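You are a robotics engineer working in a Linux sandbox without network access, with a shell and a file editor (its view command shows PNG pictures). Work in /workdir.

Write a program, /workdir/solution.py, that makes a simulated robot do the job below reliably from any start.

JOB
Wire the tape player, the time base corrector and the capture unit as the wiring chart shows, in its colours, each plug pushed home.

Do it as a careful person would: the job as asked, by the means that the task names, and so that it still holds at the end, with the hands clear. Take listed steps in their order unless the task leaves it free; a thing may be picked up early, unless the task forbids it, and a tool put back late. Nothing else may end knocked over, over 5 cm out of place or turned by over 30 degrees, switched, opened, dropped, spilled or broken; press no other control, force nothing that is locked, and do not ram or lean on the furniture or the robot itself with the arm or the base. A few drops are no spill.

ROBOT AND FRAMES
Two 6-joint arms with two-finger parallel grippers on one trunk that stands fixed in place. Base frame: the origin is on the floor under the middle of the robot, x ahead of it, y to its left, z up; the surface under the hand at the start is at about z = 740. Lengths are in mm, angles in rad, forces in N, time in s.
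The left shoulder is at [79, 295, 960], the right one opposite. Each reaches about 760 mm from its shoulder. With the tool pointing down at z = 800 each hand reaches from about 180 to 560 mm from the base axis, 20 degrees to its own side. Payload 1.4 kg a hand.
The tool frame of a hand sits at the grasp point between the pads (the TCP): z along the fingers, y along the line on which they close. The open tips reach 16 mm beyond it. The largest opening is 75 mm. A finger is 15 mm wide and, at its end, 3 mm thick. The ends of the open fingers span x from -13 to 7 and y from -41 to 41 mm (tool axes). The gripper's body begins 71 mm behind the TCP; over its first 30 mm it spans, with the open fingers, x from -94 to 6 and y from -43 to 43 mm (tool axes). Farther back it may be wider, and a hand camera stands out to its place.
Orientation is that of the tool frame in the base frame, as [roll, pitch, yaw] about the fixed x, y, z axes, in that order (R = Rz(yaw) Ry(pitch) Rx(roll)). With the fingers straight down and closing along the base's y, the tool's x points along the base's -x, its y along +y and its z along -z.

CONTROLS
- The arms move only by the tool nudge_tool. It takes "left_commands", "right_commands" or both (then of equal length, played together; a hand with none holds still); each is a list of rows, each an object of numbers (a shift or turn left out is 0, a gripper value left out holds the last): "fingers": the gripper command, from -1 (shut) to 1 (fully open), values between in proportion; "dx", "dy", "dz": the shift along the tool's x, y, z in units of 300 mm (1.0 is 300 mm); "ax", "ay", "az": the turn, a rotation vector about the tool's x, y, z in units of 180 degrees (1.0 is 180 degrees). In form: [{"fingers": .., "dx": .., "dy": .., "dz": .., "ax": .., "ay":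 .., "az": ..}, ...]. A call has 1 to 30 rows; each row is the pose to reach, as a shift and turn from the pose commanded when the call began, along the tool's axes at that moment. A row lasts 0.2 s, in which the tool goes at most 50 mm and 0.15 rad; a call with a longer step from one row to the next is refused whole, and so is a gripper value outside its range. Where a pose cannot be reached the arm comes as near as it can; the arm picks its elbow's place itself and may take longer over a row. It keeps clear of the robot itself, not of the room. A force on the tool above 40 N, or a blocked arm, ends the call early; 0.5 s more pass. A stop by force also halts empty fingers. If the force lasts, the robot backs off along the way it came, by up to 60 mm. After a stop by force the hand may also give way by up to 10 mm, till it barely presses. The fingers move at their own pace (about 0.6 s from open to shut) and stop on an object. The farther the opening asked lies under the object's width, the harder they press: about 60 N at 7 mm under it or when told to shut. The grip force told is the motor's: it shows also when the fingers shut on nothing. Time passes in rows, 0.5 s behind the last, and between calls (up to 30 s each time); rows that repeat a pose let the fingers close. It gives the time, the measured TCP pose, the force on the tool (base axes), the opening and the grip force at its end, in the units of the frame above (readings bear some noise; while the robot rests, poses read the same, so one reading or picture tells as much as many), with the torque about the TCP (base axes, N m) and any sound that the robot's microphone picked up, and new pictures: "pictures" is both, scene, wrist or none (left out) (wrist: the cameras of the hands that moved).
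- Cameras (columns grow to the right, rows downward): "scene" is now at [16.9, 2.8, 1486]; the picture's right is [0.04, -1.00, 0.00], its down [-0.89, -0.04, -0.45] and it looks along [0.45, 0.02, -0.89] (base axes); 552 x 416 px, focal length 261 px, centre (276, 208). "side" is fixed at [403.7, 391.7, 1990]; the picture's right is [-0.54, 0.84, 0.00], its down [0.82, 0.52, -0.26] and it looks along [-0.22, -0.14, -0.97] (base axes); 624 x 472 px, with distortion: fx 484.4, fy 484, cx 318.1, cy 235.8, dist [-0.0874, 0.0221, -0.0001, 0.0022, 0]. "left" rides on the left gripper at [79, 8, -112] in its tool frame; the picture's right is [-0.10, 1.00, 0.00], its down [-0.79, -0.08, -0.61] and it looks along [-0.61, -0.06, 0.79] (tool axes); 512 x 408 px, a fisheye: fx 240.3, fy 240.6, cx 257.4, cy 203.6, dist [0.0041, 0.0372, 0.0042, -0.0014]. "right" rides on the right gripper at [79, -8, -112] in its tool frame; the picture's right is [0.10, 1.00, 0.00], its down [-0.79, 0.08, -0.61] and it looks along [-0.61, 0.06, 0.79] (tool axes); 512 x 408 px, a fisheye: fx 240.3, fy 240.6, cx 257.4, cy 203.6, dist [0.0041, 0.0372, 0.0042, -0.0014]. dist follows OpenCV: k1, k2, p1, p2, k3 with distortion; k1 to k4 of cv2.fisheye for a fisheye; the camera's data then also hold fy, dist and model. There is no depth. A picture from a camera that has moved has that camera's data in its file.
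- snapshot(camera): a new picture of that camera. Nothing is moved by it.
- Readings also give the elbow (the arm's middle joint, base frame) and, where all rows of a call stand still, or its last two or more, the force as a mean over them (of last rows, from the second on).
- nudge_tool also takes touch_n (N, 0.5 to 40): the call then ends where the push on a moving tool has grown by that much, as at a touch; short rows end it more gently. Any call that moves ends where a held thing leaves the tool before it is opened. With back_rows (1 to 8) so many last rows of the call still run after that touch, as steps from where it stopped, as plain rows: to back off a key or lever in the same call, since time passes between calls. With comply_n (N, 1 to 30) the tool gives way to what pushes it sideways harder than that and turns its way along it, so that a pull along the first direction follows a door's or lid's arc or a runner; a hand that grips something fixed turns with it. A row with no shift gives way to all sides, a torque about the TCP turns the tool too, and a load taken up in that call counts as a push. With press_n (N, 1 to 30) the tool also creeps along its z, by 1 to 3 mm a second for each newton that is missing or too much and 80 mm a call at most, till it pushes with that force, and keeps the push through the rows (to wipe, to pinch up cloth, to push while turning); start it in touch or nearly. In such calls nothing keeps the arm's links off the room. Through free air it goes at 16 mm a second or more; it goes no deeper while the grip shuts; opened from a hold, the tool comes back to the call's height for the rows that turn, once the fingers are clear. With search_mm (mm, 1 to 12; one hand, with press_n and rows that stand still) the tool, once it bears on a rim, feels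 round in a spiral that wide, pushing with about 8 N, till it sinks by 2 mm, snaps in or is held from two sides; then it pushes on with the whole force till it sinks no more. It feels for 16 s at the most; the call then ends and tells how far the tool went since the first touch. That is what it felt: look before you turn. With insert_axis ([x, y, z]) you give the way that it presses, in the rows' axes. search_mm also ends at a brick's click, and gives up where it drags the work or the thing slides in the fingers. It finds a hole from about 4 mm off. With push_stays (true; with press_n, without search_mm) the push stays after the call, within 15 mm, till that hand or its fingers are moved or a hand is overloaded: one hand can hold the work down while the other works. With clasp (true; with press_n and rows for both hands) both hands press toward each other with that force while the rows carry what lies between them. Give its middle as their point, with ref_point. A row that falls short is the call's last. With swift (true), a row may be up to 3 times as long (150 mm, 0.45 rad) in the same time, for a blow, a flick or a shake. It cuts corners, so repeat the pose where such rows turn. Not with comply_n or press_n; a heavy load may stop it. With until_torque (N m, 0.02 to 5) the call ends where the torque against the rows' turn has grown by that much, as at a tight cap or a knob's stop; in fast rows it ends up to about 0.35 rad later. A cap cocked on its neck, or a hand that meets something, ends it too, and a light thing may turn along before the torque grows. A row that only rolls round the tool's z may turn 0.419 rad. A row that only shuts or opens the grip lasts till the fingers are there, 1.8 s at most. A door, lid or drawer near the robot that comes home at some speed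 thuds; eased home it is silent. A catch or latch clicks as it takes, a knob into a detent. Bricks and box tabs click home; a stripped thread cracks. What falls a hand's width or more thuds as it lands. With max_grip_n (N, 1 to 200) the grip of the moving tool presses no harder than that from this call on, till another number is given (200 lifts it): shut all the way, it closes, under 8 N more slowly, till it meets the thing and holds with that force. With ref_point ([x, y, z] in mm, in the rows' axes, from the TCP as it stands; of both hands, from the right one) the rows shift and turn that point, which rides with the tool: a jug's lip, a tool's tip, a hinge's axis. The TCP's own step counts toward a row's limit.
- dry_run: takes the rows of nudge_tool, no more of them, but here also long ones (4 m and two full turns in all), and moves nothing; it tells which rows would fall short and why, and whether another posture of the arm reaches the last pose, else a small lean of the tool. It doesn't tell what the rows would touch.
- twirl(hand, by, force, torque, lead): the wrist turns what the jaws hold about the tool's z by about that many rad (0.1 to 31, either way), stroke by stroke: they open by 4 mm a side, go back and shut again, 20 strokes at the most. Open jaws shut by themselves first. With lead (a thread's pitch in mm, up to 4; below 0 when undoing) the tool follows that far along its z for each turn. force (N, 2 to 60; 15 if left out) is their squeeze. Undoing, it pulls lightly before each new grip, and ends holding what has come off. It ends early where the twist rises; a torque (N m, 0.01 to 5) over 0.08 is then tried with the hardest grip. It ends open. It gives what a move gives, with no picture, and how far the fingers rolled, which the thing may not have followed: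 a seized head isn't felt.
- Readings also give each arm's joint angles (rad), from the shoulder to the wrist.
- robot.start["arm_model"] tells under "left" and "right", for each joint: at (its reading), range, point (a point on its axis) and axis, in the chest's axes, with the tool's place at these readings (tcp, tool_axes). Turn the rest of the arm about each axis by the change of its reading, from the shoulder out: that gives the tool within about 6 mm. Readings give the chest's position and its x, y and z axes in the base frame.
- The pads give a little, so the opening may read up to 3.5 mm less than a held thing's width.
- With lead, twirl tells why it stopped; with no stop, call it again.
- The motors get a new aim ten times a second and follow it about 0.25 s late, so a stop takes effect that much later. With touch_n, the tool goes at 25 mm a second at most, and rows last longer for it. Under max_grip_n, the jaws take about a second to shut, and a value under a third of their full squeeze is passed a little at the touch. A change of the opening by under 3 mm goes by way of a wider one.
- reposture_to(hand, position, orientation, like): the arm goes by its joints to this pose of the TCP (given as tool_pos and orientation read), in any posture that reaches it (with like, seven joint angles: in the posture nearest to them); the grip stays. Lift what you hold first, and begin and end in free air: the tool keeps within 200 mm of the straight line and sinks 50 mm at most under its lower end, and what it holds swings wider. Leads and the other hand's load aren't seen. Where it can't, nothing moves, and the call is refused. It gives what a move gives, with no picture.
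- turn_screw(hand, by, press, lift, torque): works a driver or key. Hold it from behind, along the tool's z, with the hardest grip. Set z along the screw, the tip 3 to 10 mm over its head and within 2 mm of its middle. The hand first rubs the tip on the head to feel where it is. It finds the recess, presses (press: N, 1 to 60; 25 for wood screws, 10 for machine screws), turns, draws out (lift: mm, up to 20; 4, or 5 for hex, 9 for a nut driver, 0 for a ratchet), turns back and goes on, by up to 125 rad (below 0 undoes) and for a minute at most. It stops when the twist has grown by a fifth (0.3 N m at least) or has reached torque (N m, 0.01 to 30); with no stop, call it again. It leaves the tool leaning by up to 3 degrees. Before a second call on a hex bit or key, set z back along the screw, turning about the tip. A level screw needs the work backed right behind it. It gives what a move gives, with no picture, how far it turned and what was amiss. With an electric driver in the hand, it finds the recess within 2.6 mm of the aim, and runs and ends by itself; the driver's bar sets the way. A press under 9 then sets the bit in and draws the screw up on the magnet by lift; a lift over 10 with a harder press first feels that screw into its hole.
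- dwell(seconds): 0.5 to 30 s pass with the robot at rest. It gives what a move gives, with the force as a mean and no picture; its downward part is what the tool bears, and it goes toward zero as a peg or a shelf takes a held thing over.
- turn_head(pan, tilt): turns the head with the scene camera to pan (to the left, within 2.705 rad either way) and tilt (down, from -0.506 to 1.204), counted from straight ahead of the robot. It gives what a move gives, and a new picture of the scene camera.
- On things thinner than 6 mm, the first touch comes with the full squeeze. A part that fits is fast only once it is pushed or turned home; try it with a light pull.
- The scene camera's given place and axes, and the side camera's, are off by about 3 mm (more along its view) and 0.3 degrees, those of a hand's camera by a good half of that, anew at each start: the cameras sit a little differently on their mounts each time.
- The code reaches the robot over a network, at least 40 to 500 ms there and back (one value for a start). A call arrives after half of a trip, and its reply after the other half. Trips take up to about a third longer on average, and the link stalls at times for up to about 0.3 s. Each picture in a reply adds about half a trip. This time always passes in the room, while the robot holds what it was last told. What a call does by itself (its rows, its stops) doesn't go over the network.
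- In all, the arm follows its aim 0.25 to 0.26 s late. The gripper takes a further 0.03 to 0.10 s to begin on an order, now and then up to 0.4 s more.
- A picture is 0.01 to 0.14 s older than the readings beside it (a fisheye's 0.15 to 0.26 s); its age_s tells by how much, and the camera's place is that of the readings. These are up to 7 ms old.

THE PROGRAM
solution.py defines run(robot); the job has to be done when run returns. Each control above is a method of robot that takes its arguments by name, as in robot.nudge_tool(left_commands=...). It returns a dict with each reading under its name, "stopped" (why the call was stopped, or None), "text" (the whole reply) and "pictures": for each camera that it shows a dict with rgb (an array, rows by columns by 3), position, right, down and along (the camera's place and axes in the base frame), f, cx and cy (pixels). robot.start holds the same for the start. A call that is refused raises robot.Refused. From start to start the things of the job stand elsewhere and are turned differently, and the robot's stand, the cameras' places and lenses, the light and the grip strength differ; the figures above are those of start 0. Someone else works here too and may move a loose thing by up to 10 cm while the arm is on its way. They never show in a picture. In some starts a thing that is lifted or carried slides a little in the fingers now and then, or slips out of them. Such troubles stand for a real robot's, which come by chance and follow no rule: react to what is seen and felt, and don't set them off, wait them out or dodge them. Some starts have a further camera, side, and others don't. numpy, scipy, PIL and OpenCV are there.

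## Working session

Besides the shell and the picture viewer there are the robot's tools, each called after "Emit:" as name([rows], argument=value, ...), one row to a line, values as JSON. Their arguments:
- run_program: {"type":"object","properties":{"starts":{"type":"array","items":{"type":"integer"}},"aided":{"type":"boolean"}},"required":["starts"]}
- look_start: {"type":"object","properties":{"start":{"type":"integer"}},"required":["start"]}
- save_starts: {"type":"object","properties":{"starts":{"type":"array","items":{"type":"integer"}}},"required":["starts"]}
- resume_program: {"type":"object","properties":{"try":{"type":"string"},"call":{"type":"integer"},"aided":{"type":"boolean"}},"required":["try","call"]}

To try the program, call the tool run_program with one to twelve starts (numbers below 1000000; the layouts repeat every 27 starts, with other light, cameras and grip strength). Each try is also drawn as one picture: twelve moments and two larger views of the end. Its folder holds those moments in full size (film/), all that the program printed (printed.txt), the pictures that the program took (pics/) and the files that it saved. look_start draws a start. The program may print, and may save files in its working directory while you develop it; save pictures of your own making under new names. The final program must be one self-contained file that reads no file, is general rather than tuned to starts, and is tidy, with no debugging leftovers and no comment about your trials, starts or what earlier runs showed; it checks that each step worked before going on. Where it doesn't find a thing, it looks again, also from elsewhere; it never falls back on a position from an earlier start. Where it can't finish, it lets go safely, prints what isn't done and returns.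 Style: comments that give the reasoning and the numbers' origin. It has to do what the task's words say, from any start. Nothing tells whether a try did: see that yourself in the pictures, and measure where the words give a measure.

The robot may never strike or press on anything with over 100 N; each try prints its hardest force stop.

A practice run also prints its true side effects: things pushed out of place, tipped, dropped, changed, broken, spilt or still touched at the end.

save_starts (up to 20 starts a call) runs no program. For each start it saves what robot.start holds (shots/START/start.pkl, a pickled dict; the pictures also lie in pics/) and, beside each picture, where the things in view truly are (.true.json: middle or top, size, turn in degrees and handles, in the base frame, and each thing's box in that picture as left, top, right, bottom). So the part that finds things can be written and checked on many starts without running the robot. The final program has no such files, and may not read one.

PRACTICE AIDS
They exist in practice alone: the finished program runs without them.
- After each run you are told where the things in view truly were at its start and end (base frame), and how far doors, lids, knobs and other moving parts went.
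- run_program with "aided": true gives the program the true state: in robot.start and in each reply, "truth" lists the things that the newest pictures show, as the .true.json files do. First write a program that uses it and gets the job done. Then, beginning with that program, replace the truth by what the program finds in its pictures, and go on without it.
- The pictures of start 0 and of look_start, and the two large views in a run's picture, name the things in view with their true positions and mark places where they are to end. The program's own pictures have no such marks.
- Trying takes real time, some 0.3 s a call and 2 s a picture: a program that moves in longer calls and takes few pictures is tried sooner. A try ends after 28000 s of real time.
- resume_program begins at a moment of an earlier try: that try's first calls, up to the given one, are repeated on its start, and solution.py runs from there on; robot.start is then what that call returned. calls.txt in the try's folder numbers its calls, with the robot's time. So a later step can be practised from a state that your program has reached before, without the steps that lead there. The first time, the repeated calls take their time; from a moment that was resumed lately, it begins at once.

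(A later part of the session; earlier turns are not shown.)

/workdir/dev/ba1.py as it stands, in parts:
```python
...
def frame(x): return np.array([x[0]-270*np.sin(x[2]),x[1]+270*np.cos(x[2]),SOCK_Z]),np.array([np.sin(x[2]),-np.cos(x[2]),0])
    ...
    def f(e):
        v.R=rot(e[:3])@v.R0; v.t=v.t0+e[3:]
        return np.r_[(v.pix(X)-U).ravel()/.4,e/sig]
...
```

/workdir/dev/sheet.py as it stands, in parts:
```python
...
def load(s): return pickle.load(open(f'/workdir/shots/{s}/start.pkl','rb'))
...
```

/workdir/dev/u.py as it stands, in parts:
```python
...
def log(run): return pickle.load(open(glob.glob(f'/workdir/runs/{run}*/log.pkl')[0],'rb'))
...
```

View /workdir/dev/v/a.png

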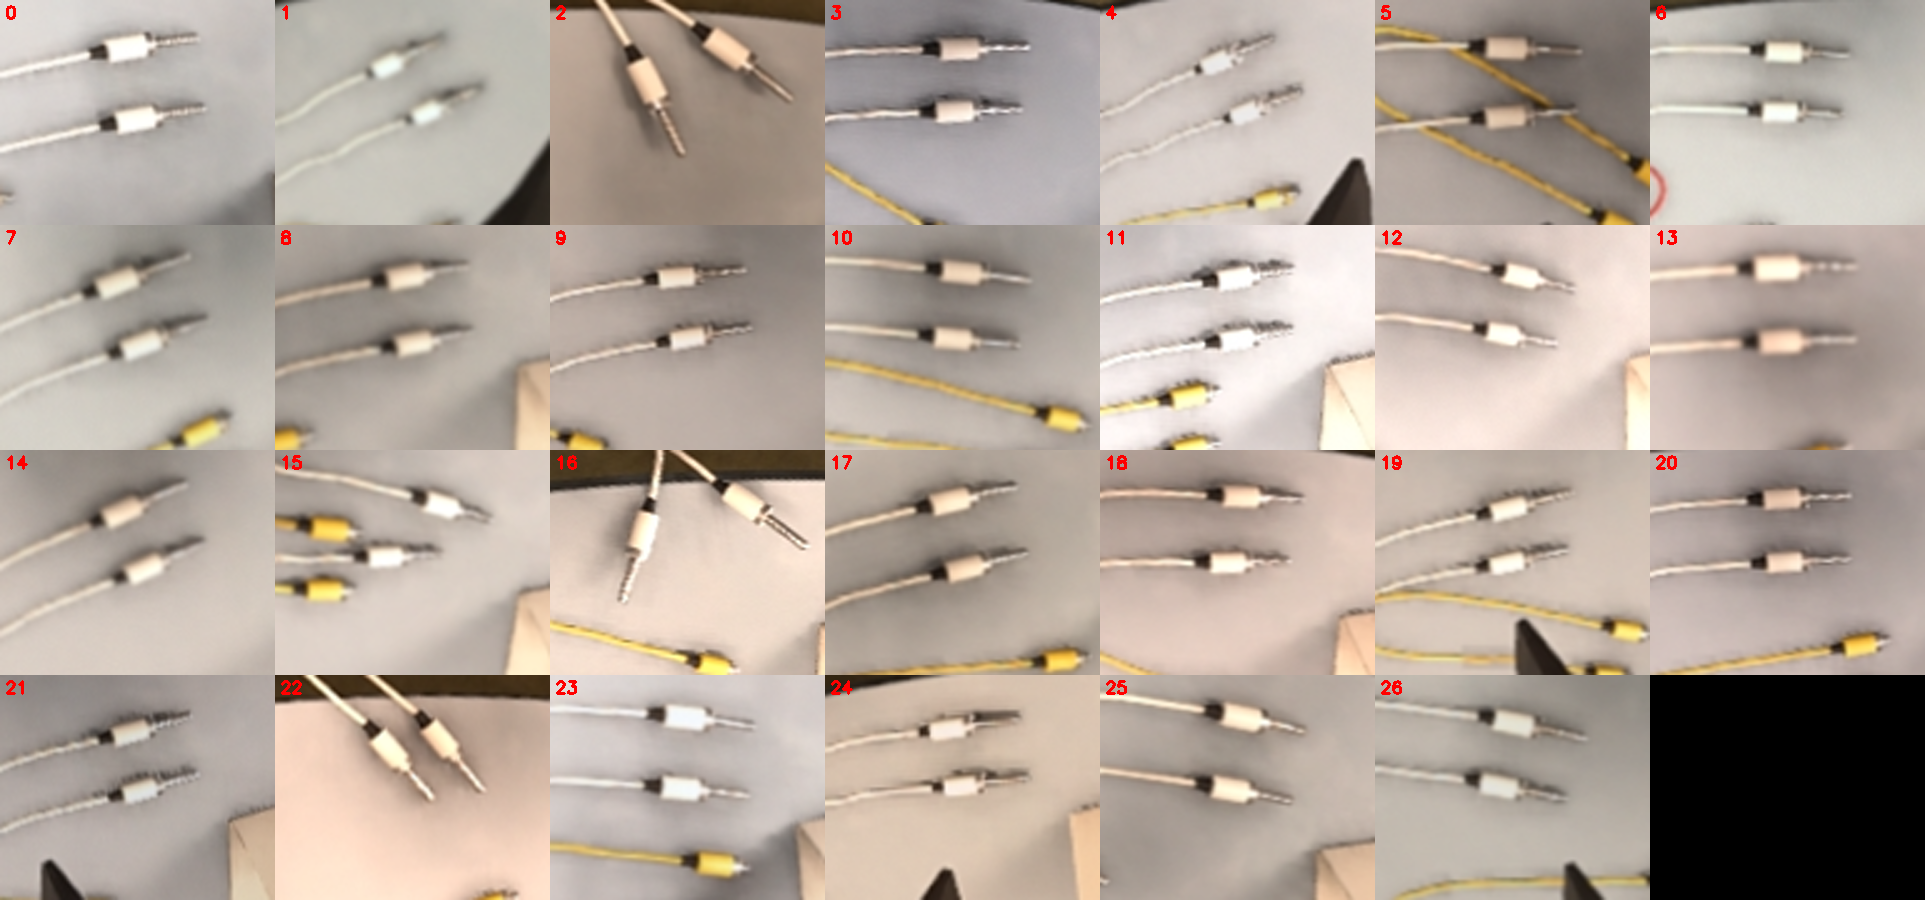

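```bash
cd /workdir
mkdir -p dev/parts; cat > dev/parts/10_arm.py <<'E'
import cv2
import numpy as np
from scipy.spatial.transform import Rotation

UP = np.array([0.0, 0.0, 1.0])
TABLE_Z = 740.0
SIDES = {"left": 1, "right": -1}


# ---------------------------------------------------------------- small geometry

def rot(vector):
    return cv2.Rodrigues(np.asarray(vector, float))[0]


def rotvec(matrix):
    return Rotation.from_matrix(matrix).as_rotvec()


def unit(v):
    return v / (np.linalg.norm(v, axis=-1, keepdims=True) + 1e-12)


def wrap(angle):
    return (angle + np.pi) % (2 * np.pi) - np.pi


def direction(heading, pitch=0.0):
    """Unit vector(s) with this compass heading, rising by pitch."""
    heading, pitch = np.broadcast_arrays(heading, pitch)
    return np.stack([np.cos(heading) * np.cos(pitch), np.sin(heading) * np.cos(pitch), np.sin(pitch)], -1)


def heading_of(v):
    return float(np.arctan2(v[1], v[0]))


def hand_axes(heading, tilt, lean=0.0):
    """Tool axes for a hand whose camera looks along heading.

    tilt swings the fingertips forward from straight down; lean then rolls the
    hand about the heading (positive: the wrist goes to the right).
    """
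    c, s = np.cos(tilt), np.sin(tilt)
    return rot([0, 0, heading]) @ rot([lean, 0, 0]) @ np.array([[-c, 0, s], [0, 1, 0], [-s, 0, -c]])


# ---------------------------------------------------------------- one arm

JOINTS = [0, 1, 3, 4, 5, 6]  # the third of the seven listed joints is fixed
# How far a joint trails its command (friction), and how far its link trails the
# motor (gear play), both measured on this type of arm.
FRICTION = np.radians([0.33, 1.4, 1.05, 1.25, 1.1, 0.9])
PLAY = np.radians([0.19, 0.08, 0.02, 0.03, 0.16, 0.08])
# What the calibration learns of an arm, and the usual size of each: encoder
# offsets, a part of them that drifts with the posture, shift and tilt of the
# arm's base, and shift of the camera on its mount.
OFFSET, DRIFT, SHIFT, TILT, MOUNT = slice(0, 6), slice(6, 12), slice(12, 15), slice(15, 18), slice(18, 21)
ARM_SPREAD = np.r_[0.02, 0.008, 0.008, 0.05, 0.03, 0.045, [0.002] * 6, [15] * 3, [0.012] * 3, [1.5] * 3]


class Arm:
    """Kinematics of one arm: as its motors read it, and as it really stands."""

    def __init__(self, start, side):
        model = start["arm_model"][side]
        chest, origin = np.array(start["chest axes"]).T, np.array(start["chest position"])
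        self.side, self.sign = side, SIDES[side]
        self.zero = np.array(model["at"])[JOINTS]
        self.limits = np.array(model["range"])[JOINTS]
        self.points = np.array(model["point"])[JOINTS] @ chest.T + origin
        self.axes = unit(np.array(model["axis"])[JOINTS] @ chest.T)
        self.tcp = chest @ model["tcp"] + origin
        self.tool = Rotation.from_matrix(chest @ np.array(model["tool_axes"]).T).as_matrix()
        self.base = self.points[0]
        self.cal = np.zeros(len(ARM_SPREAD))
        self.sense = np.zeros(6)  # which way each joint went last
        self.travel = 0.0  # joint travel since the last calibration picture
        self.q = self.zero.copy()
        self.read(start)
        self.aim = self.q.copy()  # the joint angles last commanded

    def read(self, reply):
        side = self.side
        self.read_p = np.array(reply[side + "_tool_pos"])
        self.read_R = Rotation.from_euler("xyz", reply[side + "_orientation"]).as_matrix()
        # The tool's pose is given more finely than the joint angles.
        q, _ = self.ik(self.read_p, self.read_R, np.array(reply[side + "_joint angles"])[JOINTS], margin=-0.1)
        self.travel += np.abs(q - self.q).max()
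        self.q = q
        self.force = np.array(reply[side + "_contact_force"])
        self.width = reply[side + "_gripper_width"]

    def chain(self, q):
        """Tool position and axes, and each joint's axis and point, at joint angles q."""
        R, t = np.eye(3), np.zeros(3)
        axes, points = np.empty((6, 3)), np.empty((6, 3))
        for j in range(6):
            axes[j], points[j] = R @ self.axes[j], R @ self.points[j] + t
            R = R @ rot(self.axes[j] * (q[j] - self.zero[j]))
            t = points[j] - R @ self.points[j]
        return R @ self.tcp + t, R @ self.tool, axes, points

    def ik(self, p, R, q, margin=0.0, shift=0.0):
        """Damped least squares within the joint limits; gives the angles and the miss in mm."""
        low, high = self.limits[:, 0] + margin + shift, self.limits[:, 1] - margin + shift
        reach = 200.0  # mm that count as much as a radian
        for _ in range(40):
            at, axes_at, axes, points = self.chain(q)
            error = np.r_[(p - at) / reach, cv2.Rodrigues(R @ axes_at.T)[0].ravel()]
            jac = np.vstack([np.cross(axes, at - points).T / reach, axes.T])
            step = np.linalg.solve(jac.T @ jac + 1e-3 * np.eye(6), jac.T @ error)
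            last, q = q, np.clip(q + step * min(1.0, 0.4 / (np.abs(step).max() + 1e-12)), low, high)
            if np.abs(q - last).max() < 5e-5:
                break
        return q, reach * float(np.linalg.norm(error))

    def bias(self):
        return self.cal[OFFSET] + self.cal[DRIFT] - PLAY * self.sense

    def real_chain(self, q):
        p, R, axes, points = self.chain(q + self.bias())
        tilt, foot = rot(self.cal[TILT]), self.base + self.cal[SHIFT]
        return foot + tilt @ (p - self.base), tilt @ R, axes @ tilt.T, foot + (points - self.base) @ tilt.T

    def pose(self, q=None):
        """Where the tool really is, by the calibration."""
        return self.real_chain(self.q if q is None else q)[:2]

    def solve(self, p, R, q=None, margin=0.04):
        """Motor angles that really put the tool at this pose, and the miss in mm."""
        tilt, bias = rot(self.cal[TILT]), self.bias()
        p = self.base + tilt.T @ (p - self.base - self.cal[SHIFT])
        q, miss = self.ik(p, tilt.T @ R, (self.q if q is None else q) + bias, margin, bias)
        return q - bias, miss

    def sensitivity(self, point, q=None):
        """Turn (3 rows) and shift (3 rows) of a point on the hand per calibration value."""
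        _, R, axes, points = self.real_chain(self.q if q is None else q)
        jac = np.zeros((6, len(self.cal)))
        jac[:, OFFSET] = jac[:, DRIFT] = np.vstack([axes.T, np.cross(axes, point - points).T])
        jac[3:, SHIFT] = np.eye(3)
        jac[:, TILT] = np.vstack([np.eye(3), np.cross(np.eye(3), point - points[0]).T])
        jac[3:, MOUNT] = R
        return jac
E
cat > dev/parts/20_view.py <<'E'


# ---------------------------------------------------------------- a hand camera's picture

class View:
    """A fisheye picture with the camera's calibrated pose."""

    def __init__(self, picture, arm):
        self.rgb, self.arm, self.width = picture["rgb"], arm, arm.width
        self.focal = np.array([picture["f"], picture.get("fy", picture["f"])])
        self.centre = np.array([picture["cx"], picture["cy"]])
        self.dist = picture["dist"]
        axes = Rotation.from_matrix(np.array([picture[k] for k in ("right", "down", "along")]).T).as_matrix()
        self.axes_in_tool = arm.read_R.T @ axes
        self.place_in_tool = arm.read_R.T @ (picture["position"] - arm.read_p)
        self.place()
        self.free = self.outside_hand()
        self.maps = None

    def place(self):
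        """Takes the camera's pose from the arm, which must not have moved since the picture."""
        self.tcp, self.tool = self.arm.pose()
        self.R = self.tool @ self.axes_in_tool
        self.eye = self.tcp + self.tool @ (self.place_in_tool + self.arm.cal[MOUNT])

    def project(self, local):
        r = np.hypot(local[..., 0], local[..., 1]) + 1e-9
        angle = np.arctan2(r, local[..., 2])
        k, a2 = self.dist, angle * angle
        radius = angle * (1 + a2 * (k[0] + a2 * (k[1] + a2 * (k[2] + a2 * k[3]))))
        return self.centre + self.focal * local[..., :2] * (radius / r)[..., None]

    def pixels(self, points):
        return self.project((np.asarray(points, float) - self.eye) @ self.R)

    def rays(self, pixels):
        xy = (np.asarray(pixels, float) - self.centre) / self.focal
        radius = np.linalg.norm(xy, axis=-1, keepdims=True) + 1e-9
        angle, k = radius, self.dist
        for _ in range(12):
            a2 = angle * angle
            angle = radius / (1 + a2 * (k[0] + a2 * (k[1] + a2 * (k[2] + a2 * k[3]))))
        return np.concatenate([xy / radius * np.sin(angle), np.cos(angle)], -1) @ self.R.T

    def at_height(self, pixels, z):
        rays = self.rays(pixels)
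        return self.eye + rays * (z - self.eye[2]) / np.minimum(rays[..., 2:], -1e-3)

    def sample(self, image, points):
        """Values of a picture-sized image at a two-dimensional array of world points."""
        uv = self.pixels(points).astype(np.float32)
        return cv2.remap(image, uv[..., 0], uv[..., 1], cv2.INTER_LINEAR)

    def outside_hand(self):
        """1 where the picture shows the room: inside the lens's circle and beside the gripper."""
        free = np.zeros(self.rgb.shape[:2], np.uint8)
        cv2.circle(free, tuple(int(c) for c in self.centre), int(1.12 * self.focal[0]), 1, -1)
        w = self.width / 2
        # Outlines (y, z) on the fingers' back plane, x = 5, with 2 mm to spare.
        finger = [(w - 1, 23), (w + 6, 23), (w + 8, -5), (w + 18, -28), (w + 28, -50), (w + 28, -75),
                  (0, -75), (0, -57), (0.45 * w - 2, -57), (0.7 * w - 2, -15)]
        body = [(0, -66), (46, -66), (46, -90), (26, -95), (26, -125), (0, -125)]
        for outline in (finger, body):
            for sign in (-1, 1):
                points = np.array([(5, sign * y, z) for y, z in outline]) @ self.tool.T + self.tcp
                cv2.fillPoly(free, [self.pixels(points).round().astype(np.int32)], 0)
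        return free.astype(np.float32)
E
cat > dev/parts/30_row.py <<'E'


# ---------------------------------------------------------------- the row of units

# The three units are screwed down side by side with their fronts in one plane.
# Each socket from left to right: name, ring colour, distance from the first
# (mm), the width of its label (mm) and its unit. All measured in hand-camera pictures.
SOCKETS = [
    ("player L OUT", "white", 0.0, 28, 0),
    ("player R OUT", "red", 50.7, 29, 0),
    ("player TIMECODE", "grey", 104.6, 49, 0),
    ("player VIDEO OUT", "yellow", 161.5, 50, 0),
    ("corrector VIDEO OUT", "yellow", 258.1, 50, 1),
    ("corrector VIDEO IN", "yellow", 329.9, 42, 1),
    ("capture VIDEO IN", "yellow", 425.3, 42, 2),
    ("capture L IN", "white", 487.9, 19.5, 2),
    ("capture R IN", "red", 538.5, 20, 2),
]
SOCKET_S = np.array([s[2] for s in SOCKETS])
SOCKET_Z = TABLE_Z + 35.0
LABEL_RISE = 20.8
ROW_MIDDLE = 270.0
# Each unit: from and to along the row, height of its top over the table, colours of panel and print.
UNITS = [(-37, 198, 92, (115, 103, 88), (45, 40, 35)),
         (221, 367, 76, (36, 44, 66), (125, 120, 115)),
         (390, 576, 82, (36, 34, 32), (125, 120, 115))]
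UNIT_DEPTH = 125
RING_RGB = {"white": (160, 150, 140), "red": (100, 40, 35), "grey": (68, 63, 61), "yellow": (122, 96, 42)}


def mark_picture(socket, label, step, blur):
    """What a socket's ring (or its label, blurred to a bar) looks like from straight ahead."""
    _, colour, _, width, box = SOCKETS[socket]
    half = (width / 2 + 3, 7) if label else (14, 14)
    fine = step / 4
    s, z = np.meshgrid(*[np.arange(-4 * round(h / step), 4 * round(h / step) + 1) * fine for h in half])
    picture = np.zeros(s.shape + (3,), np.float32) + np.float32(UNITS[box][3])
    if label:
        picture[(np.abs(s) < width / 2) & (np.abs(z) < 4.4)] = UNITS[box][4]
    else:
        for radius, rgb in ((12.6, (30, 28, 26)), (11.3, RING_RGB[colour]), (8, (108, 100, 95)), (3.5, (35, 33, 31))):
            picture[np.hypot(s, z) < radius] = rgb
    return np.ascontiguousarray(cv2.GaussianBlur(picture, (0, 0), blur / fine)[::4, ::4])


def best_match(image, template):
    """Score and sub-pixel offset from the image's middle of the best match; score 0 at the border."""
    scores = cv2.matchTemplate(image, template, cv2.TM_CCOEFF_NORMED)
    _, score, _, (col, row) = cv2.minMaxLoc(scores)
    if not (0 < col < scores.shape[1] - 1 and 0 < row < scores.shape[0] - 1):
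        return 0.0, np.zeros(2)
    peak = [at + 0.5 * (a - c) / (a - 2 * b + c - 1e-9)
            for at, (a, b, c) in ((col, scores[row, col - 1:col + 2]), (row, scores[row - 1:row + 2, col]))]
    return score, np.array(peak) - (np.array(scores.shape[::-1]) - 1) / 2


def search_rings(view):
    """Finds the row with no knowledge of its place: {socket: pixel}, empty if it isn't seen."""
    found, step = [], 1.5
    y, z = np.meshgrid(np.arange(480, -481, -step), np.arange(90, -91, -step) + SOCKET_Z)
    for x in (370, 410, 450, 495, 545, 600):  # trial distances, a tenth apart: the ring's size must fit
        plane = np.stack([np.full_like(y, x), y, z], -1)
        flat = view.sample(view.rgb, plane).astype(np.float32)
        for socket in (0, 1, 2, 3, 4, 6, 7, 8):  # each pairing of ring and panel colour
            template = mark_picture(socket, False, step, 1.5)
            scores = cv2.matchTemplate(flat, template, cv2.TM_CCOEFF_NORMED)
            half = template.shape[0] // 2
            for r, c in zip(*np.nonzero((scores > 0.62) & (scores == cv2.dilate(scores, np.ones((9, 9)))))):
                found.append((scores[r, c], SOCKETS[socket][1], view.pixels(plane[r + half, c + half])))
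    rings = []
    for _, colour, pixel in sorted(found, key=lambda f: -f[0]):
        if len(rings) < 20 and all(np.linalg.norm(pixel - other) > 5 for _, other in rings):
            rings.append((colour, pixel))
    if len(rings) < 5:
        return {}
    pixels = np.array([pixel for _, pixel in rings])
    places = view.at_height(pixels, SOCKET_Z)
    fits = np.array([[c == s[1] or {c, s[1]} == {"white", "grey"} for c, _ in rings] for s in SOCKETS])
    # Any two rings, taken for two sockets, predict all the others.
    best, best_gaps = 0.0, None
    pairs = np.argwhere(fits)
    for i, a in pairs:
        for j, b in pairs[pairs[:, 0] > i + 1]:
            along = (places[b] - places[a]) / (SOCKET_S[j] - SOCKET_S[i])
            if 0.7 < -along[1] < 1.4 and abs(along[0]) < 0.7:
                expected = view.pixels(places[a] + np.outer(SOCKET_S - SOCKET_S[i], along))
                gaps = np.linalg.norm(expected[:, None] - pixels, axis=2) + 99 * ~fits
                score = np.exp(-(gaps.min(1) / 6) ** 2).sum()
                if score > best:
                    best, best_gaps = score, gaps
    if best < 4.2:
        return {}
    return {i: pixels[gaps.argmin()] for i, gaps in enumerate(best_gaps) if gaps.min() < 8}


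class Row:
    """The place of the row and the calibration of both arms, in one Kalman filter.

    The rings and labels are landmarks of known spacing, so every picture of them
    tells where the hand really is. Working in the row's frame makes the arms'
    reading errors of several degrees drop out.
    """

    def __init__(self, arms):
        self.arms = list(arms)
        self.place = np.array([480.0, 0.0, 0.0])  # x, y of the middle, and heading into the panels
        self.cov = np.diag(np.r_[150, 150, 0.3, np.tile(ARM_SPREAD, 2)] ** 2)
        self.plugged = set()
        for arm in self.arms:
            # The fingertips are known to be read within some millimetres in the working area.
            q, _ = arm.solve(np.array([380, 150 * arm.sign, 820]), hand_axes(0, 0.4))
            jac = np.zeros((3, len(self.cov)))
            jac[:, self.columns(arm)] = arm.sensitivity(arm.pose(q)[0], q)[3:]
            gain = self.cov @ jac.T @ np.linalg.inv(jac @ self.cov @ jac.T + 5.0 ** 2 * np.eye(3))
            self.cov -= gain @ jac @ self.cov

    def columns(self, arm):
        return 3 + len(arm.cal) * self.arms.index(arm) + np.arange(len(arm.cal))

    @property
    def heading(self):
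        return self.place[2]

    @property
    def inward(self):
        return direction(self.heading)

    def point(self, s, out=0.0, z=SOCKET_Z):
        """World point(s) s along the row from the first socket and out in front of the panels."""
        s, out, z = (np.asarray(a, float)[..., None] for a in (s, out, z))
        return (np.r_[self.place[:2], 0] + (s - ROW_MIDDLE) * direction(self.heading - np.pi / 2)
                - out * self.inward + z * UP)

    def local(self, points):
        """The inverse of point(): s, out and z."""
        d = np.asarray(points) - np.r_[self.place[:2], 0]
        return d @ direction(self.heading - np.pi / 2) + ROW_MIDDLE, -d @ self.inward, d[..., 2]

    def jacobian(self, view, marks):
        """Predicted pixels of marks (s, z), and their derivative by the filter's state."""
        points = self.point(marks[:, 0], 0, marks[:, 1])
        pixels = view.pixels(points)
        by_point = np.stack([view.pixels(points + 0.1 * e) - pixels for e in np.eye(3)], -1) / 0.1
        moves = np.zeros((len(marks), 3, len(self.cov)))
        moves[:, 0, 0] = moves[:, 1, 1] = 1
        moves[:, :, 2] = np.cross(UP, points - self.point(ROW_MIDDLE))
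        camera = view.arm.sensitivity(view.eye)
        turned = np.cross(camera[:3].T[None], (points - view.eye)[:, None]).transpose(0, 2, 1)
        moves[:, :, self.columns(view.arm)] = -camera[3:] - turned
        return pixels, (by_point @ moves).reshape(-1, len(self.cov))

    def state(self):
        return np.concatenate([self.place] + [arm.cal for arm in self.arms])

    def set_state(self, state):
        self.place = state[:3].copy()
        for arm in self.arms:
            arm.cal = state[self.columns(arm)]

    def absorb(self, view, marks, pixels, noise, prior):
        """Iterated, outlier-proof update from the prior state. Gives the new covariance and the misses."""
        info = np.linalg.inv(self.cov)
        for k in range(12):
            expected, jac = self.jacobian(view, marks)
            miss = np.linalg.norm(pixels - expected, axis=1)
            scale = max(2.0 * noise.min(), 40 * 0.4 ** k)  # tighten slowly, so that a poor start recovers
            weight = np.repeat(1 / noise ** 2 / (1 + (miss / scale) ** 2) ** 2, 2)
            hessian = info + (jac.T * weight) @ jac
            pull = (jac.T * weight) @ (pixels - expected).ravel() + info @ (prior - self.state())
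            self.set_state(self.state() + np.linalg.solve(hessian, pull))
            view.place()
        return np.linalg.inv(hessian), miss

    def match_marks(self, view, radius):
        """Rings and labels found within radius (mm) of their expected places: marks, pixels, noise."""
        step, seen = (0.5 if radius <= 5 else 1.0), []
        for socket, s in enumerate(SOCKET_S):
            for label in (False, True):
                if socket in self.plugged and not label:
                    continue
                z = SOCKET_Z + LABEL_RISE * label
                ray = self.point(s, 0, z) - view.eye
                facing = unit(ray) @ self.inward
                mm_per_pixel = np.linalg.norm(ray) / view.focal[0] / max(facing, 1e-3)
                if mm_per_pixel > 3.5 or facing < 0.35:
                    continue
                template = mark_picture(socket, label, step, np.hypot(0.7 * mm_per_pixel, 1.2 * label + 0.3))
                half = np.array(template.shape[1::-1]) // 2
                ds, dz = np.meshgrid(*[np.arange(-n, n + 1) * step for n in half + int(radius / step)])
                flat = view.sample(view.rgb, self.point(s + ds, 0, z - dz)).astype(np.float32)
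                if label:
                    flat = cv2.GaussianBlur(flat, (0, 0), 1.3 / step)
                score, (a, b) = best_match(flat, template)
                ds, dz = np.meshgrid(*[np.linspace(-n, n, 9) * step for n in half])
                outline = self.point(s + a * step + ds, 0, z - b * step - dz)
                if score > 0.72 and view.sample(view.free, outline).min() > 0.5:
                    seen.append((s, z, *view.pixels(outline[4, 4]), 0.5 if label else 0.25))
        seen = np.array(seen).reshape(-1, 5)
        return seen[:, :2], seen[:, 2:4], seen[:, 4]

    def fix(self, view, search=False):
        """Learns from a picture; gives the number of landmarks that agree."""
        arm, drift = view.arm, self.columns(view.arm)[DRIFT]
        # The drifting part of the offsets is forgotten over some 0.4 rad of travel.
        keep, arm.travel = 0.95 * np.exp(-arm.travel / 0.4), 0.0
        arm.cal[DRIFT] *= keep
        self.cov[drift] *= keep
        self.cov[:, drift] *= keep
        self.cov[drift, drift] += (1 - keep ** 2) * ARM_SPREAD[DRIFT] ** 2
        view.place()
        prior, radii = self.state(), (8, 3)
        if search:
            rings = search_rings(view)
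            if not rings:
                return 0
            marks = np.array([(SOCKET_S[i], SOCKET_Z) for i in rings])
            self.absorb(view, marks, np.array(list(rings.values())), np.ones(len(marks)), prior)
        else:
            _, jac = self.jacobian(view, np.array([[self.local(view.tcp)[0], SOCKET_Z]]))
            if np.trace(jac @ self.cov @ jac.T) > 3.0 ** 2:
                radii = (18, 8, 3)
        for radius in radii:
            marks, pixels, noise = self.match_marks(view, radius)
            if len(marks) < 3:
                break
            cov, miss = self.absorb(view, marks, pixels, noise, prior)
        else:
            good = int((miss < 3 * noise).sum())
            view.miss = miss  #DEV
            if good >= max(3, 0.6 * len(marks)):
                self.cov = cov
                return good
        self.set_state(prior)
        view.place()
        return 0
E
cat > dev/build.py <<'E'
import sys,glob,os
# build.py [--final] [extra files...]: parts + extra -> solution.py ; also dev/sol.py (with DEV lines)
final='--final' in sys.argv; extra=[a for a in sys.argv[1:] if not a.startswith('--')]
src=''.join(open(f).read() for f in sorted(glob.glob('/workdir/dev/parts/*.py')))
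if final:
    src=''.join(l for l in src.splitlines(True) if not l.rstrip().endswith('#DEV'))
else:
    src=src+open('/workdir/dev/devlog.py').read()
    open('/workdir/dev/sol.py','w').write(src)
    src+=''.join(open(f).read() for f in extra)+'\nrun = logged(run)\n'
if '--lib' not in sys.argv: open('/workdir/solution.py','w').write(src)
E
touch dev/devlog.py; python3 dev/build.py --lib; cd dev; cat > t1.py <<'E'
from u import *
from ba1 import View as _V
import __main__, ba1
import sol,time
V,rows,P=pickle.load(open('ba2.pkl','rb'))
for st in [1,14,0,17]:
    L=pickle.load(open(f'../runs/005_start{st}/log.pkl','rb'))
    arms={h:sol.Arm(L[0],h) for h in sol.SIDES}; row=sol.Row(arms.values()); first={h:True for h in arms}; E=[]
    for n,e in enumerate(L[1:],1):
        h=e.get('hand')
        if not h: continue
        a=arms[h]; a.read(e); a.sense=np.tanh((a.ik(*e['cmd'],a.q)[0]-a.q)/.005)
        if h not in e.get('pictures',{}): continue
        v=sol.View(e['pictures'][h],a); pre=(v.tcp,v.tool); t=time.time(); k=row.fix(v,first[h]); first[h]=False
        ref=[w for w in V if w.st==st and w.n==n]; d=np.zeros(6)*np.nan
        if ref:
            w=ref[0]; o,ax=ba1.frame(rows[st]); wt=w.t+sol.rot(w.e[:3])@(w.tcp-w.t0)
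            d=np.r_[np.array(row.local(v.tcp))-[(wt-o)@ax,-(wt-o)@np.cross([0,0,1],ax),wt[2]-777.07+sol.SOCKET_Z],np.degrees(sol.rotvec(v.R@w.R.T)-[0,0,row.heading-rows[st][2]])]
        E.append(np.r_[v.tcp-pre[0],np.degrees(sol.rotvec(v.tool@pre[1].T)),d])
        if st==1: print(n,h[0],k,E[-1].round(1),np.median(v.miss).round(2) if k else '',round(time.time()-t,2))
    print(st,row.place,rows[st],np.nanmedian(np.abs(E),0))
E
python3 t1.py
```

```text
3 l 15 [-0.7 -2.5  6.7 -1.4 -3.5  0.3  0.2  0.8 -0.5  0.  -0.2  0. ] 0.18 1.2
4 r 12 [ 0.  -1.4 -3.1 -0.9  1.3 -0.1  0.2 -0.4  0.2  0.   0.1  0. ] 0.14 1.0
6 l 7 [-1.3 -3.1  1.  -0.4  0.8  0.6 -0.3  0.5  0.6  0.1  0.3  0. ] 0.07 0.25
7 l 11 [-1.4  0.4 -2.  -0.  -0.   0.3  0.1  0.2  0.3  0.   0.3  0. ] 0.12 0.22
8 l 14 [ 0.5  1.2 -0.8  0.1  0.1  0.1  0.3 -0.2  0.3  0.   0.4  0.1] 0.13 0.26
9 l 11 [-0.4  0.1 -0.6  0.1  0.   0.1  0.4 -0.3  0.1  0.   0.2  0.1] 0.11 0.25
10 l 15 [ 0.2 -1.4  0.7 -0.2 -0.2 -0.2  0.3 -0.1 -0.3  0.   0.1  0.1] 0.12 0.26
11 l 14 [ 0.1  0.1 -0.6  0.1 -0.1  0.  -0.1 -0.1 -0.4 -0.   0.2 -0. ] 0.19 0.23
12 l 8 [ 0.4 -0.1  0.9 -0.1 -0.1  0.1 -0.3  0.1 -0.9  0.  -0.  -0.1] 0.14 0.19
13 l 0 [-0.4 -0.  -0.6  0.   0.1 -0.   nan  nan  nan  nan  nan  nan]  0.02
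14 l 7 [ 0.7 -2.1  0.3 -0.1 -0.  -0.2 -0.4 -1.4 -1.  -0.  -0.1 -0. ] 0.64 0.18
15 l 4 [ 0.6 -0.2 -0.3 -0.  -0.  -0.  -1.2 -1.7  1.3 -0.1  0.8 -0.3] 0.33 0.23
16 l 6 [ 0.2  0.8 -0.2  0.1 -0.   0.1  0.3 -1.9 -0.8 -0.   0.1 -0. ] 0.12 0.24
17 l 3 [ 0.1 -0.3 -0.3 -0.   0.  -0.   nan  nan  nan  nan  nan  nan] 0.62 0.18
18 l 10 [-0.4 -0.6 -0.2 -0.   0.1 -0.1  2.  -1.7 -0.8  0.   0.1 -0. ] 0.28 0.21
20 r 7 [ 0.6 -0.1  2.6  0.4  0.4  0.3  0.  -0.7  0.4  0.   0.6  0.1] 0.23 0.23
21 r 12 [-0.6 -0.8 -0.4 -0.1  0.  -0.1 -0.  -0.   0.8  0.   0.7 -0. ] 0.18 0.22
22 r 15 [ 0.  -1.2 -0.9 -0.1  0.1 -0.1  0.1  0.1  0.5  0.   0.4 -0. ] 0.2 0.23
23 r 9 [-0.3 -0.1 -0.6 -0.1  0.1 -0.  -0.   0.2  0.7  0.   0.7 -0. ] 0.11 0.25
24 r 16 [-0.5  1.6 -0.   0.2 -0.1  0.2  0.4 -0.3  1.   0.   0.6  0. ] 0.17 0.37
25 r 12 [ 1.  -0.6 -0.7  0.  -0.3 -0.1  0.5 -0.  -0.1  0.1  0.4  0.1] 0.09 0.2
26 r 7 [-0.7  0.9  0.1  0.1  0.   0.1  0.9 -0.7  0.9  0.1  0.9  0.1] 0.16 0.18
27 r 3 [-0.4  0.3  0.1  0.   0.   0.   nan  nan  nan  nan  nan  nan] 0.13 0.14
28 r 6 [ 0.9  0.  -0.2  0.  -0.1  0.  -0.1 -0.2  0.   0.   0.5 -0. ] 0.14 0.22
29 r 4 [ 1.  -0.4 -0.   0.1 -0.1 -0.   0.7  0.5  0.2 -0.   0.6  0. ] 0.19 0.26
30 r 5 [-0.4 -1.4 -0.9 -0.2  0.2 -0.1  0.4  0.2 -0.3 -0.   0.6 -0.1] 0.04 0.26
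31 r 4 [ 0.1  0.5  0.1  0.  -0.   0.1  0.6 -0.7  0.6 -0.1  1.3  0.2] 0.1 0.2
32 r 10 [-0.3  0.4 -0.  -0.  -0.   0.1  0.9 -0.8 -1.6  0.   0.1  0.1] 0.18 0.22
1 [535.39   2.34  -0.  ] [536.47   1.52  -0.02] [0.44 0.55 0.56 0.07 0.07 0.08 0.31 0.33 0.48 0.03 0.38 0.04]
14 [483.76 -46.02  -0.01] [485.04 -49.89  -0.03] [0.51 0.52 0.54 0.09 0.13 0.07 0.39 0.3  0.81 0.04 0.58 0.05]
0 [437.53  44.4    0.01] [437.5   50.55   0.03] [0.52 0.82 0.65 0.1  0.13 0.12 0.18 1.22 0.46 0.03 0.39 0.07]
17 [ 432.48 -106.01    0.  ] [ 430.65 -103.3     0.02] [0.63 0.69 0.72 0.1  0.1  0.09 0.22 0.26 0.71 0.02 0.65 0.04]
```

```bash
cd /workdir; ls; ls dev dev/parts runs; cat dev/build.py; cat dev/parts/10_arm.py
```

```text
dev
pics
runs
shots
solution.py
start0
dev:
a1.py
ba0.pkl
ba0.py
ba1.pkl
ba1.py
ba2.pkl
ba2.py
base0.py
build.py
devlog.py
em.py
em2.py
lag.py
lib0.py
parts
pg.py
sheet.py
sol.py
t1.py
u.py
v
vis0.py

dev/parts:
10_arm.py
20_view.py
30_row.py

runs:
002_start1
004_start0
005_start0
005_start1
005_start14
005_start17
import sys,glob,os
# build.py [--final] [extra files...]: parts + extra -> solution.py ; also dev/sol.py (with DEV lines)
final='--final' in sys.argv; extra=[a for a in sys.argv[1:] if not a.startswith('--')]
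src=''.join(open(f).read() for f in sorted(glob.glob('/workdir/dev/parts/*.py')))
if final:
    src=''.join(l for l in src.splitlines(True) if not l.rstrip().endswith('#DEV'))
else:
    src=src+open('/workdir/dev/devlog.py').read()
    open('/workdir/dev/sol.py','w').write(src)
    src+=''.join(open(f).read() for f in extra)+'\nrun = logged(run)\n'
if '--lib' not in sys.argv: open('/workdir/solution.py','w').write(src)
import cv2
import numpy as np
from scipy.spatial.transform import Rotation

UP = np.array([0.0, 0.0, 1.0])
TABLE_Z = 740.0
SIDES = {"left": 1, "right": -1}


# ---------------------------------------------------------------- small geometry

def rot(vector):
    return cv2.Rodrigues(np.asarray(vector, float))[0]


def rotvec(matrix):
    return Rotation.from_matrix(matrix).as_rotvec()


def unit(v):
    return v / (np.linalg.norm(v, axis=-1, keepdims=True) + 1e-12)


def wrap(angle):
    return (angle + np.pi) % (2 * np.pi) - np.pi


def direction(heading, pitch=0.0):
    """Unit vector(s) with this compass heading, rising by pitch."""
    heading, pitch = np.broadcast_arrays(heading, pitch)
    return np.stack([np.cos(heading) * np.cos(pitch), np.sin(heading) * np.cos(pitch), np.sin(pitch)], -1)


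def heading_of(v):
    return float(np.arctan2(v[1], v[0]))


def hand_axes(heading, tilt, lean=0.0):
    """Tool axes for a hand whose camera looks along heading.

    tilt swings the fingertips forward from straight down; lean then rolls the
    hand about the heading (positive: the wrist goes to the right).
    """
    c, s = np.cos(tilt), np.sin(tilt)
    return rot([0, 0, heading]) @ rot([lean, 0, 0]) @ np.array([[-c, 0, s], [0, 1, 0], [-s, 0, -c]])


# ---------------------------------------------------------------- one arm

JOINTS = [0, 1, 3, 4, 5, 6]  # the third of the seven listed joints is fixed
# How far a joint trails its command (friction), and how far its link trails the
# motor (gear play), both measured on this type of arm.
FRICTION = np.radians([0.33, 1.4, 1.05, 1.25, 1.1, 0.9])
PLAY = np.radians([0.19, 0.08, 0.02, 0.03, 0.16, 0.08])
# What the calibration learns of an arm, and the usual size of each: encoder
# offsets, a part of them that drifts with the posture, shift and tilt of the
# arm's base, and shift of the camera on its mount.
OFFSET, DRIFT, SHIFT, TILT, MOUNT = slice(0, 6), slice(6, 12), slice(12, 15), slice(15, 18), slice(18, 21)
ARM_SPREAD = np.r_[0.02, 0.008, 0.008, 0.05, 0.03, 0.045, [0.002] * 6, [15] * 3, [0.012] * 3, [1.5] * 3]


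class Arm:
    """Kinematics of one arm: as its motors read it, and as it really stands."""

    def __init__(self, start, side):
        model = start["arm_model"][side]
        chest, origin = np.array(start["chest axes"]).T, np.array(start["chest position"])
        self.side, self.sign = side, SIDES[side]
        self.zero = np.array(model["at"])[JOINTS]
        self.limits = np.array(model["range"])[JOINTS]
        self.points = np.array(model["point"])[JOINTS] @ chest.T + origin
        self.axes = unit(np.array(model["axis"])[JOINTS] @ chest.T)
        self.tcp = chest @ model["tcp"] + origin
        self.tool = Rotation.from_matrix(chest @ np.array(model["tool_axes"]).T).as_matrix()
        self.base = self.points[0]
        self.cal = np.zeros(len(ARM_SPREAD))
        self.sense = np.zeros(6)  # which way each joint went last
        self.travel = 0.0  # joint travel since the last calibration picture
        self.q = self.zero.copy()
        self.read(start)
        self.aim = self.q.copy()  # the joint angles last commanded

    def read(self, reply):
        side = self.side
        self.read_p = np.array(reply[side + "_tool_pos"])
        self.read_R = Rotation.from_euler("xyz", reply[side + "_orientation"]).as_matrix()
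        # The tool's pose is given more finely than the joint angles.
        q, _ = self.ik(self.read_p, self.read_R, np.array(reply[side + "_joint angles"])[JOINTS], margin=-0.1)
        self.travel += np.abs(q - self.q).max()
        self.q = q
        self.force = np.array(reply[side + "_contact_force"])
        self.width = reply[side + "_gripper_width"]

    def chain(self, q):
        """Tool position and axes, and each joint's axis and point, at joint angles q."""
        R, t = np.eye(3), np.zeros(3)
        axes, points = np.empty((6, 3)), np.empty((6, 3))
        for j in range(6):
            axes[j], points[j] = R @ self.axes[j], R @ self.points[j] + t
            R = R @ rot(self.axes[j] * (q[j] - self.zero[j]))
            t = points[j] - R @ self.points[j]
        return R @ self.tcp + t, R @ self.tool, axes, points

    def ik(self, p, R, q, margin=0.0, shift=0.0):
        """Damped least squares within the joint limits; gives the angles and the miss in mm."""
        low, high = self.limits[:, 0] + margin + shift, self.limits[:, 1] - margin + shift
        reach = 200.0  # mm that count as much as a radian
        for _ in range(40):
            at, axes_at, axes, points = self.chain(q)
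            error = np.r_[(p - at) / reach, cv2.Rodrigues(R @ axes_at.T)[0].ravel()]
            jac = np.vstack([np.cross(axes, at - points).T / reach, axes.T])
            step = np.linalg.solve(jac.T @ jac + 1e-3 * np.eye(6), jac.T @ error)
            last, q = q, np.clip(q + step * min(1.0, 0.4 / (np.abs(step).max() + 1e-12)), low, high)
            if np.abs(q - last).max() < 5e-5:
                break
        return q, reach * float(np.linalg.norm(error))

    def bias(self):
        return self.cal[OFFSET] + self.cal[DRIFT] - PLAY * self.sense

    def real_chain(self, q):
        p, R, axes, points = self.chain(q + self.bias())
        tilt, foot = rot(self.cal[TILT]), self.base + self.cal[SHIFT]
        return foot + tilt @ (p - self.base), tilt @ R, axes @ tilt.T, foot + (points - self.base) @ tilt.T

    def pose(self, q=None):
        """Where the tool really is, by the calibration."""
        return self.real_chain(self.q if q is None else q)[:2]

    def solve(self, p, R, q=None, margin=0.04):
        """Motor angles that really put the tool at this pose, and the miss in mm."""
        tilt, bias = rot(self.cal[TILT]), self.bias()
        p = self.base + tilt.T @ (p - self.base - self.cal[SHIFT])
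        q, miss = self.ik(p, tilt.T @ R, (self.q if q is None else q) + bias, margin, bias)
        return q - bias, miss

    def sensitivity(self, point, q=None):
        """Turn (3 rows) and shift (3 rows) of a point on the hand per calibration value."""
        _, R, axes, points = self.real_chain(self.q if q is None else q)
        jac = np.zeros((6, len(self.cal)))
        jac[:, OFFSET] = jac[:, DRIFT] = np.vstack([axes.T, np.cross(axes, point - points).T])
        jac[3:, SHIFT] = np.eye(3)
        jac[:, TILT] = np.vstack([np.eye(3), np.cross(np.eye(3), point - points[0]).T])
        jac[3:, MOUNT] = R
        return jac
```

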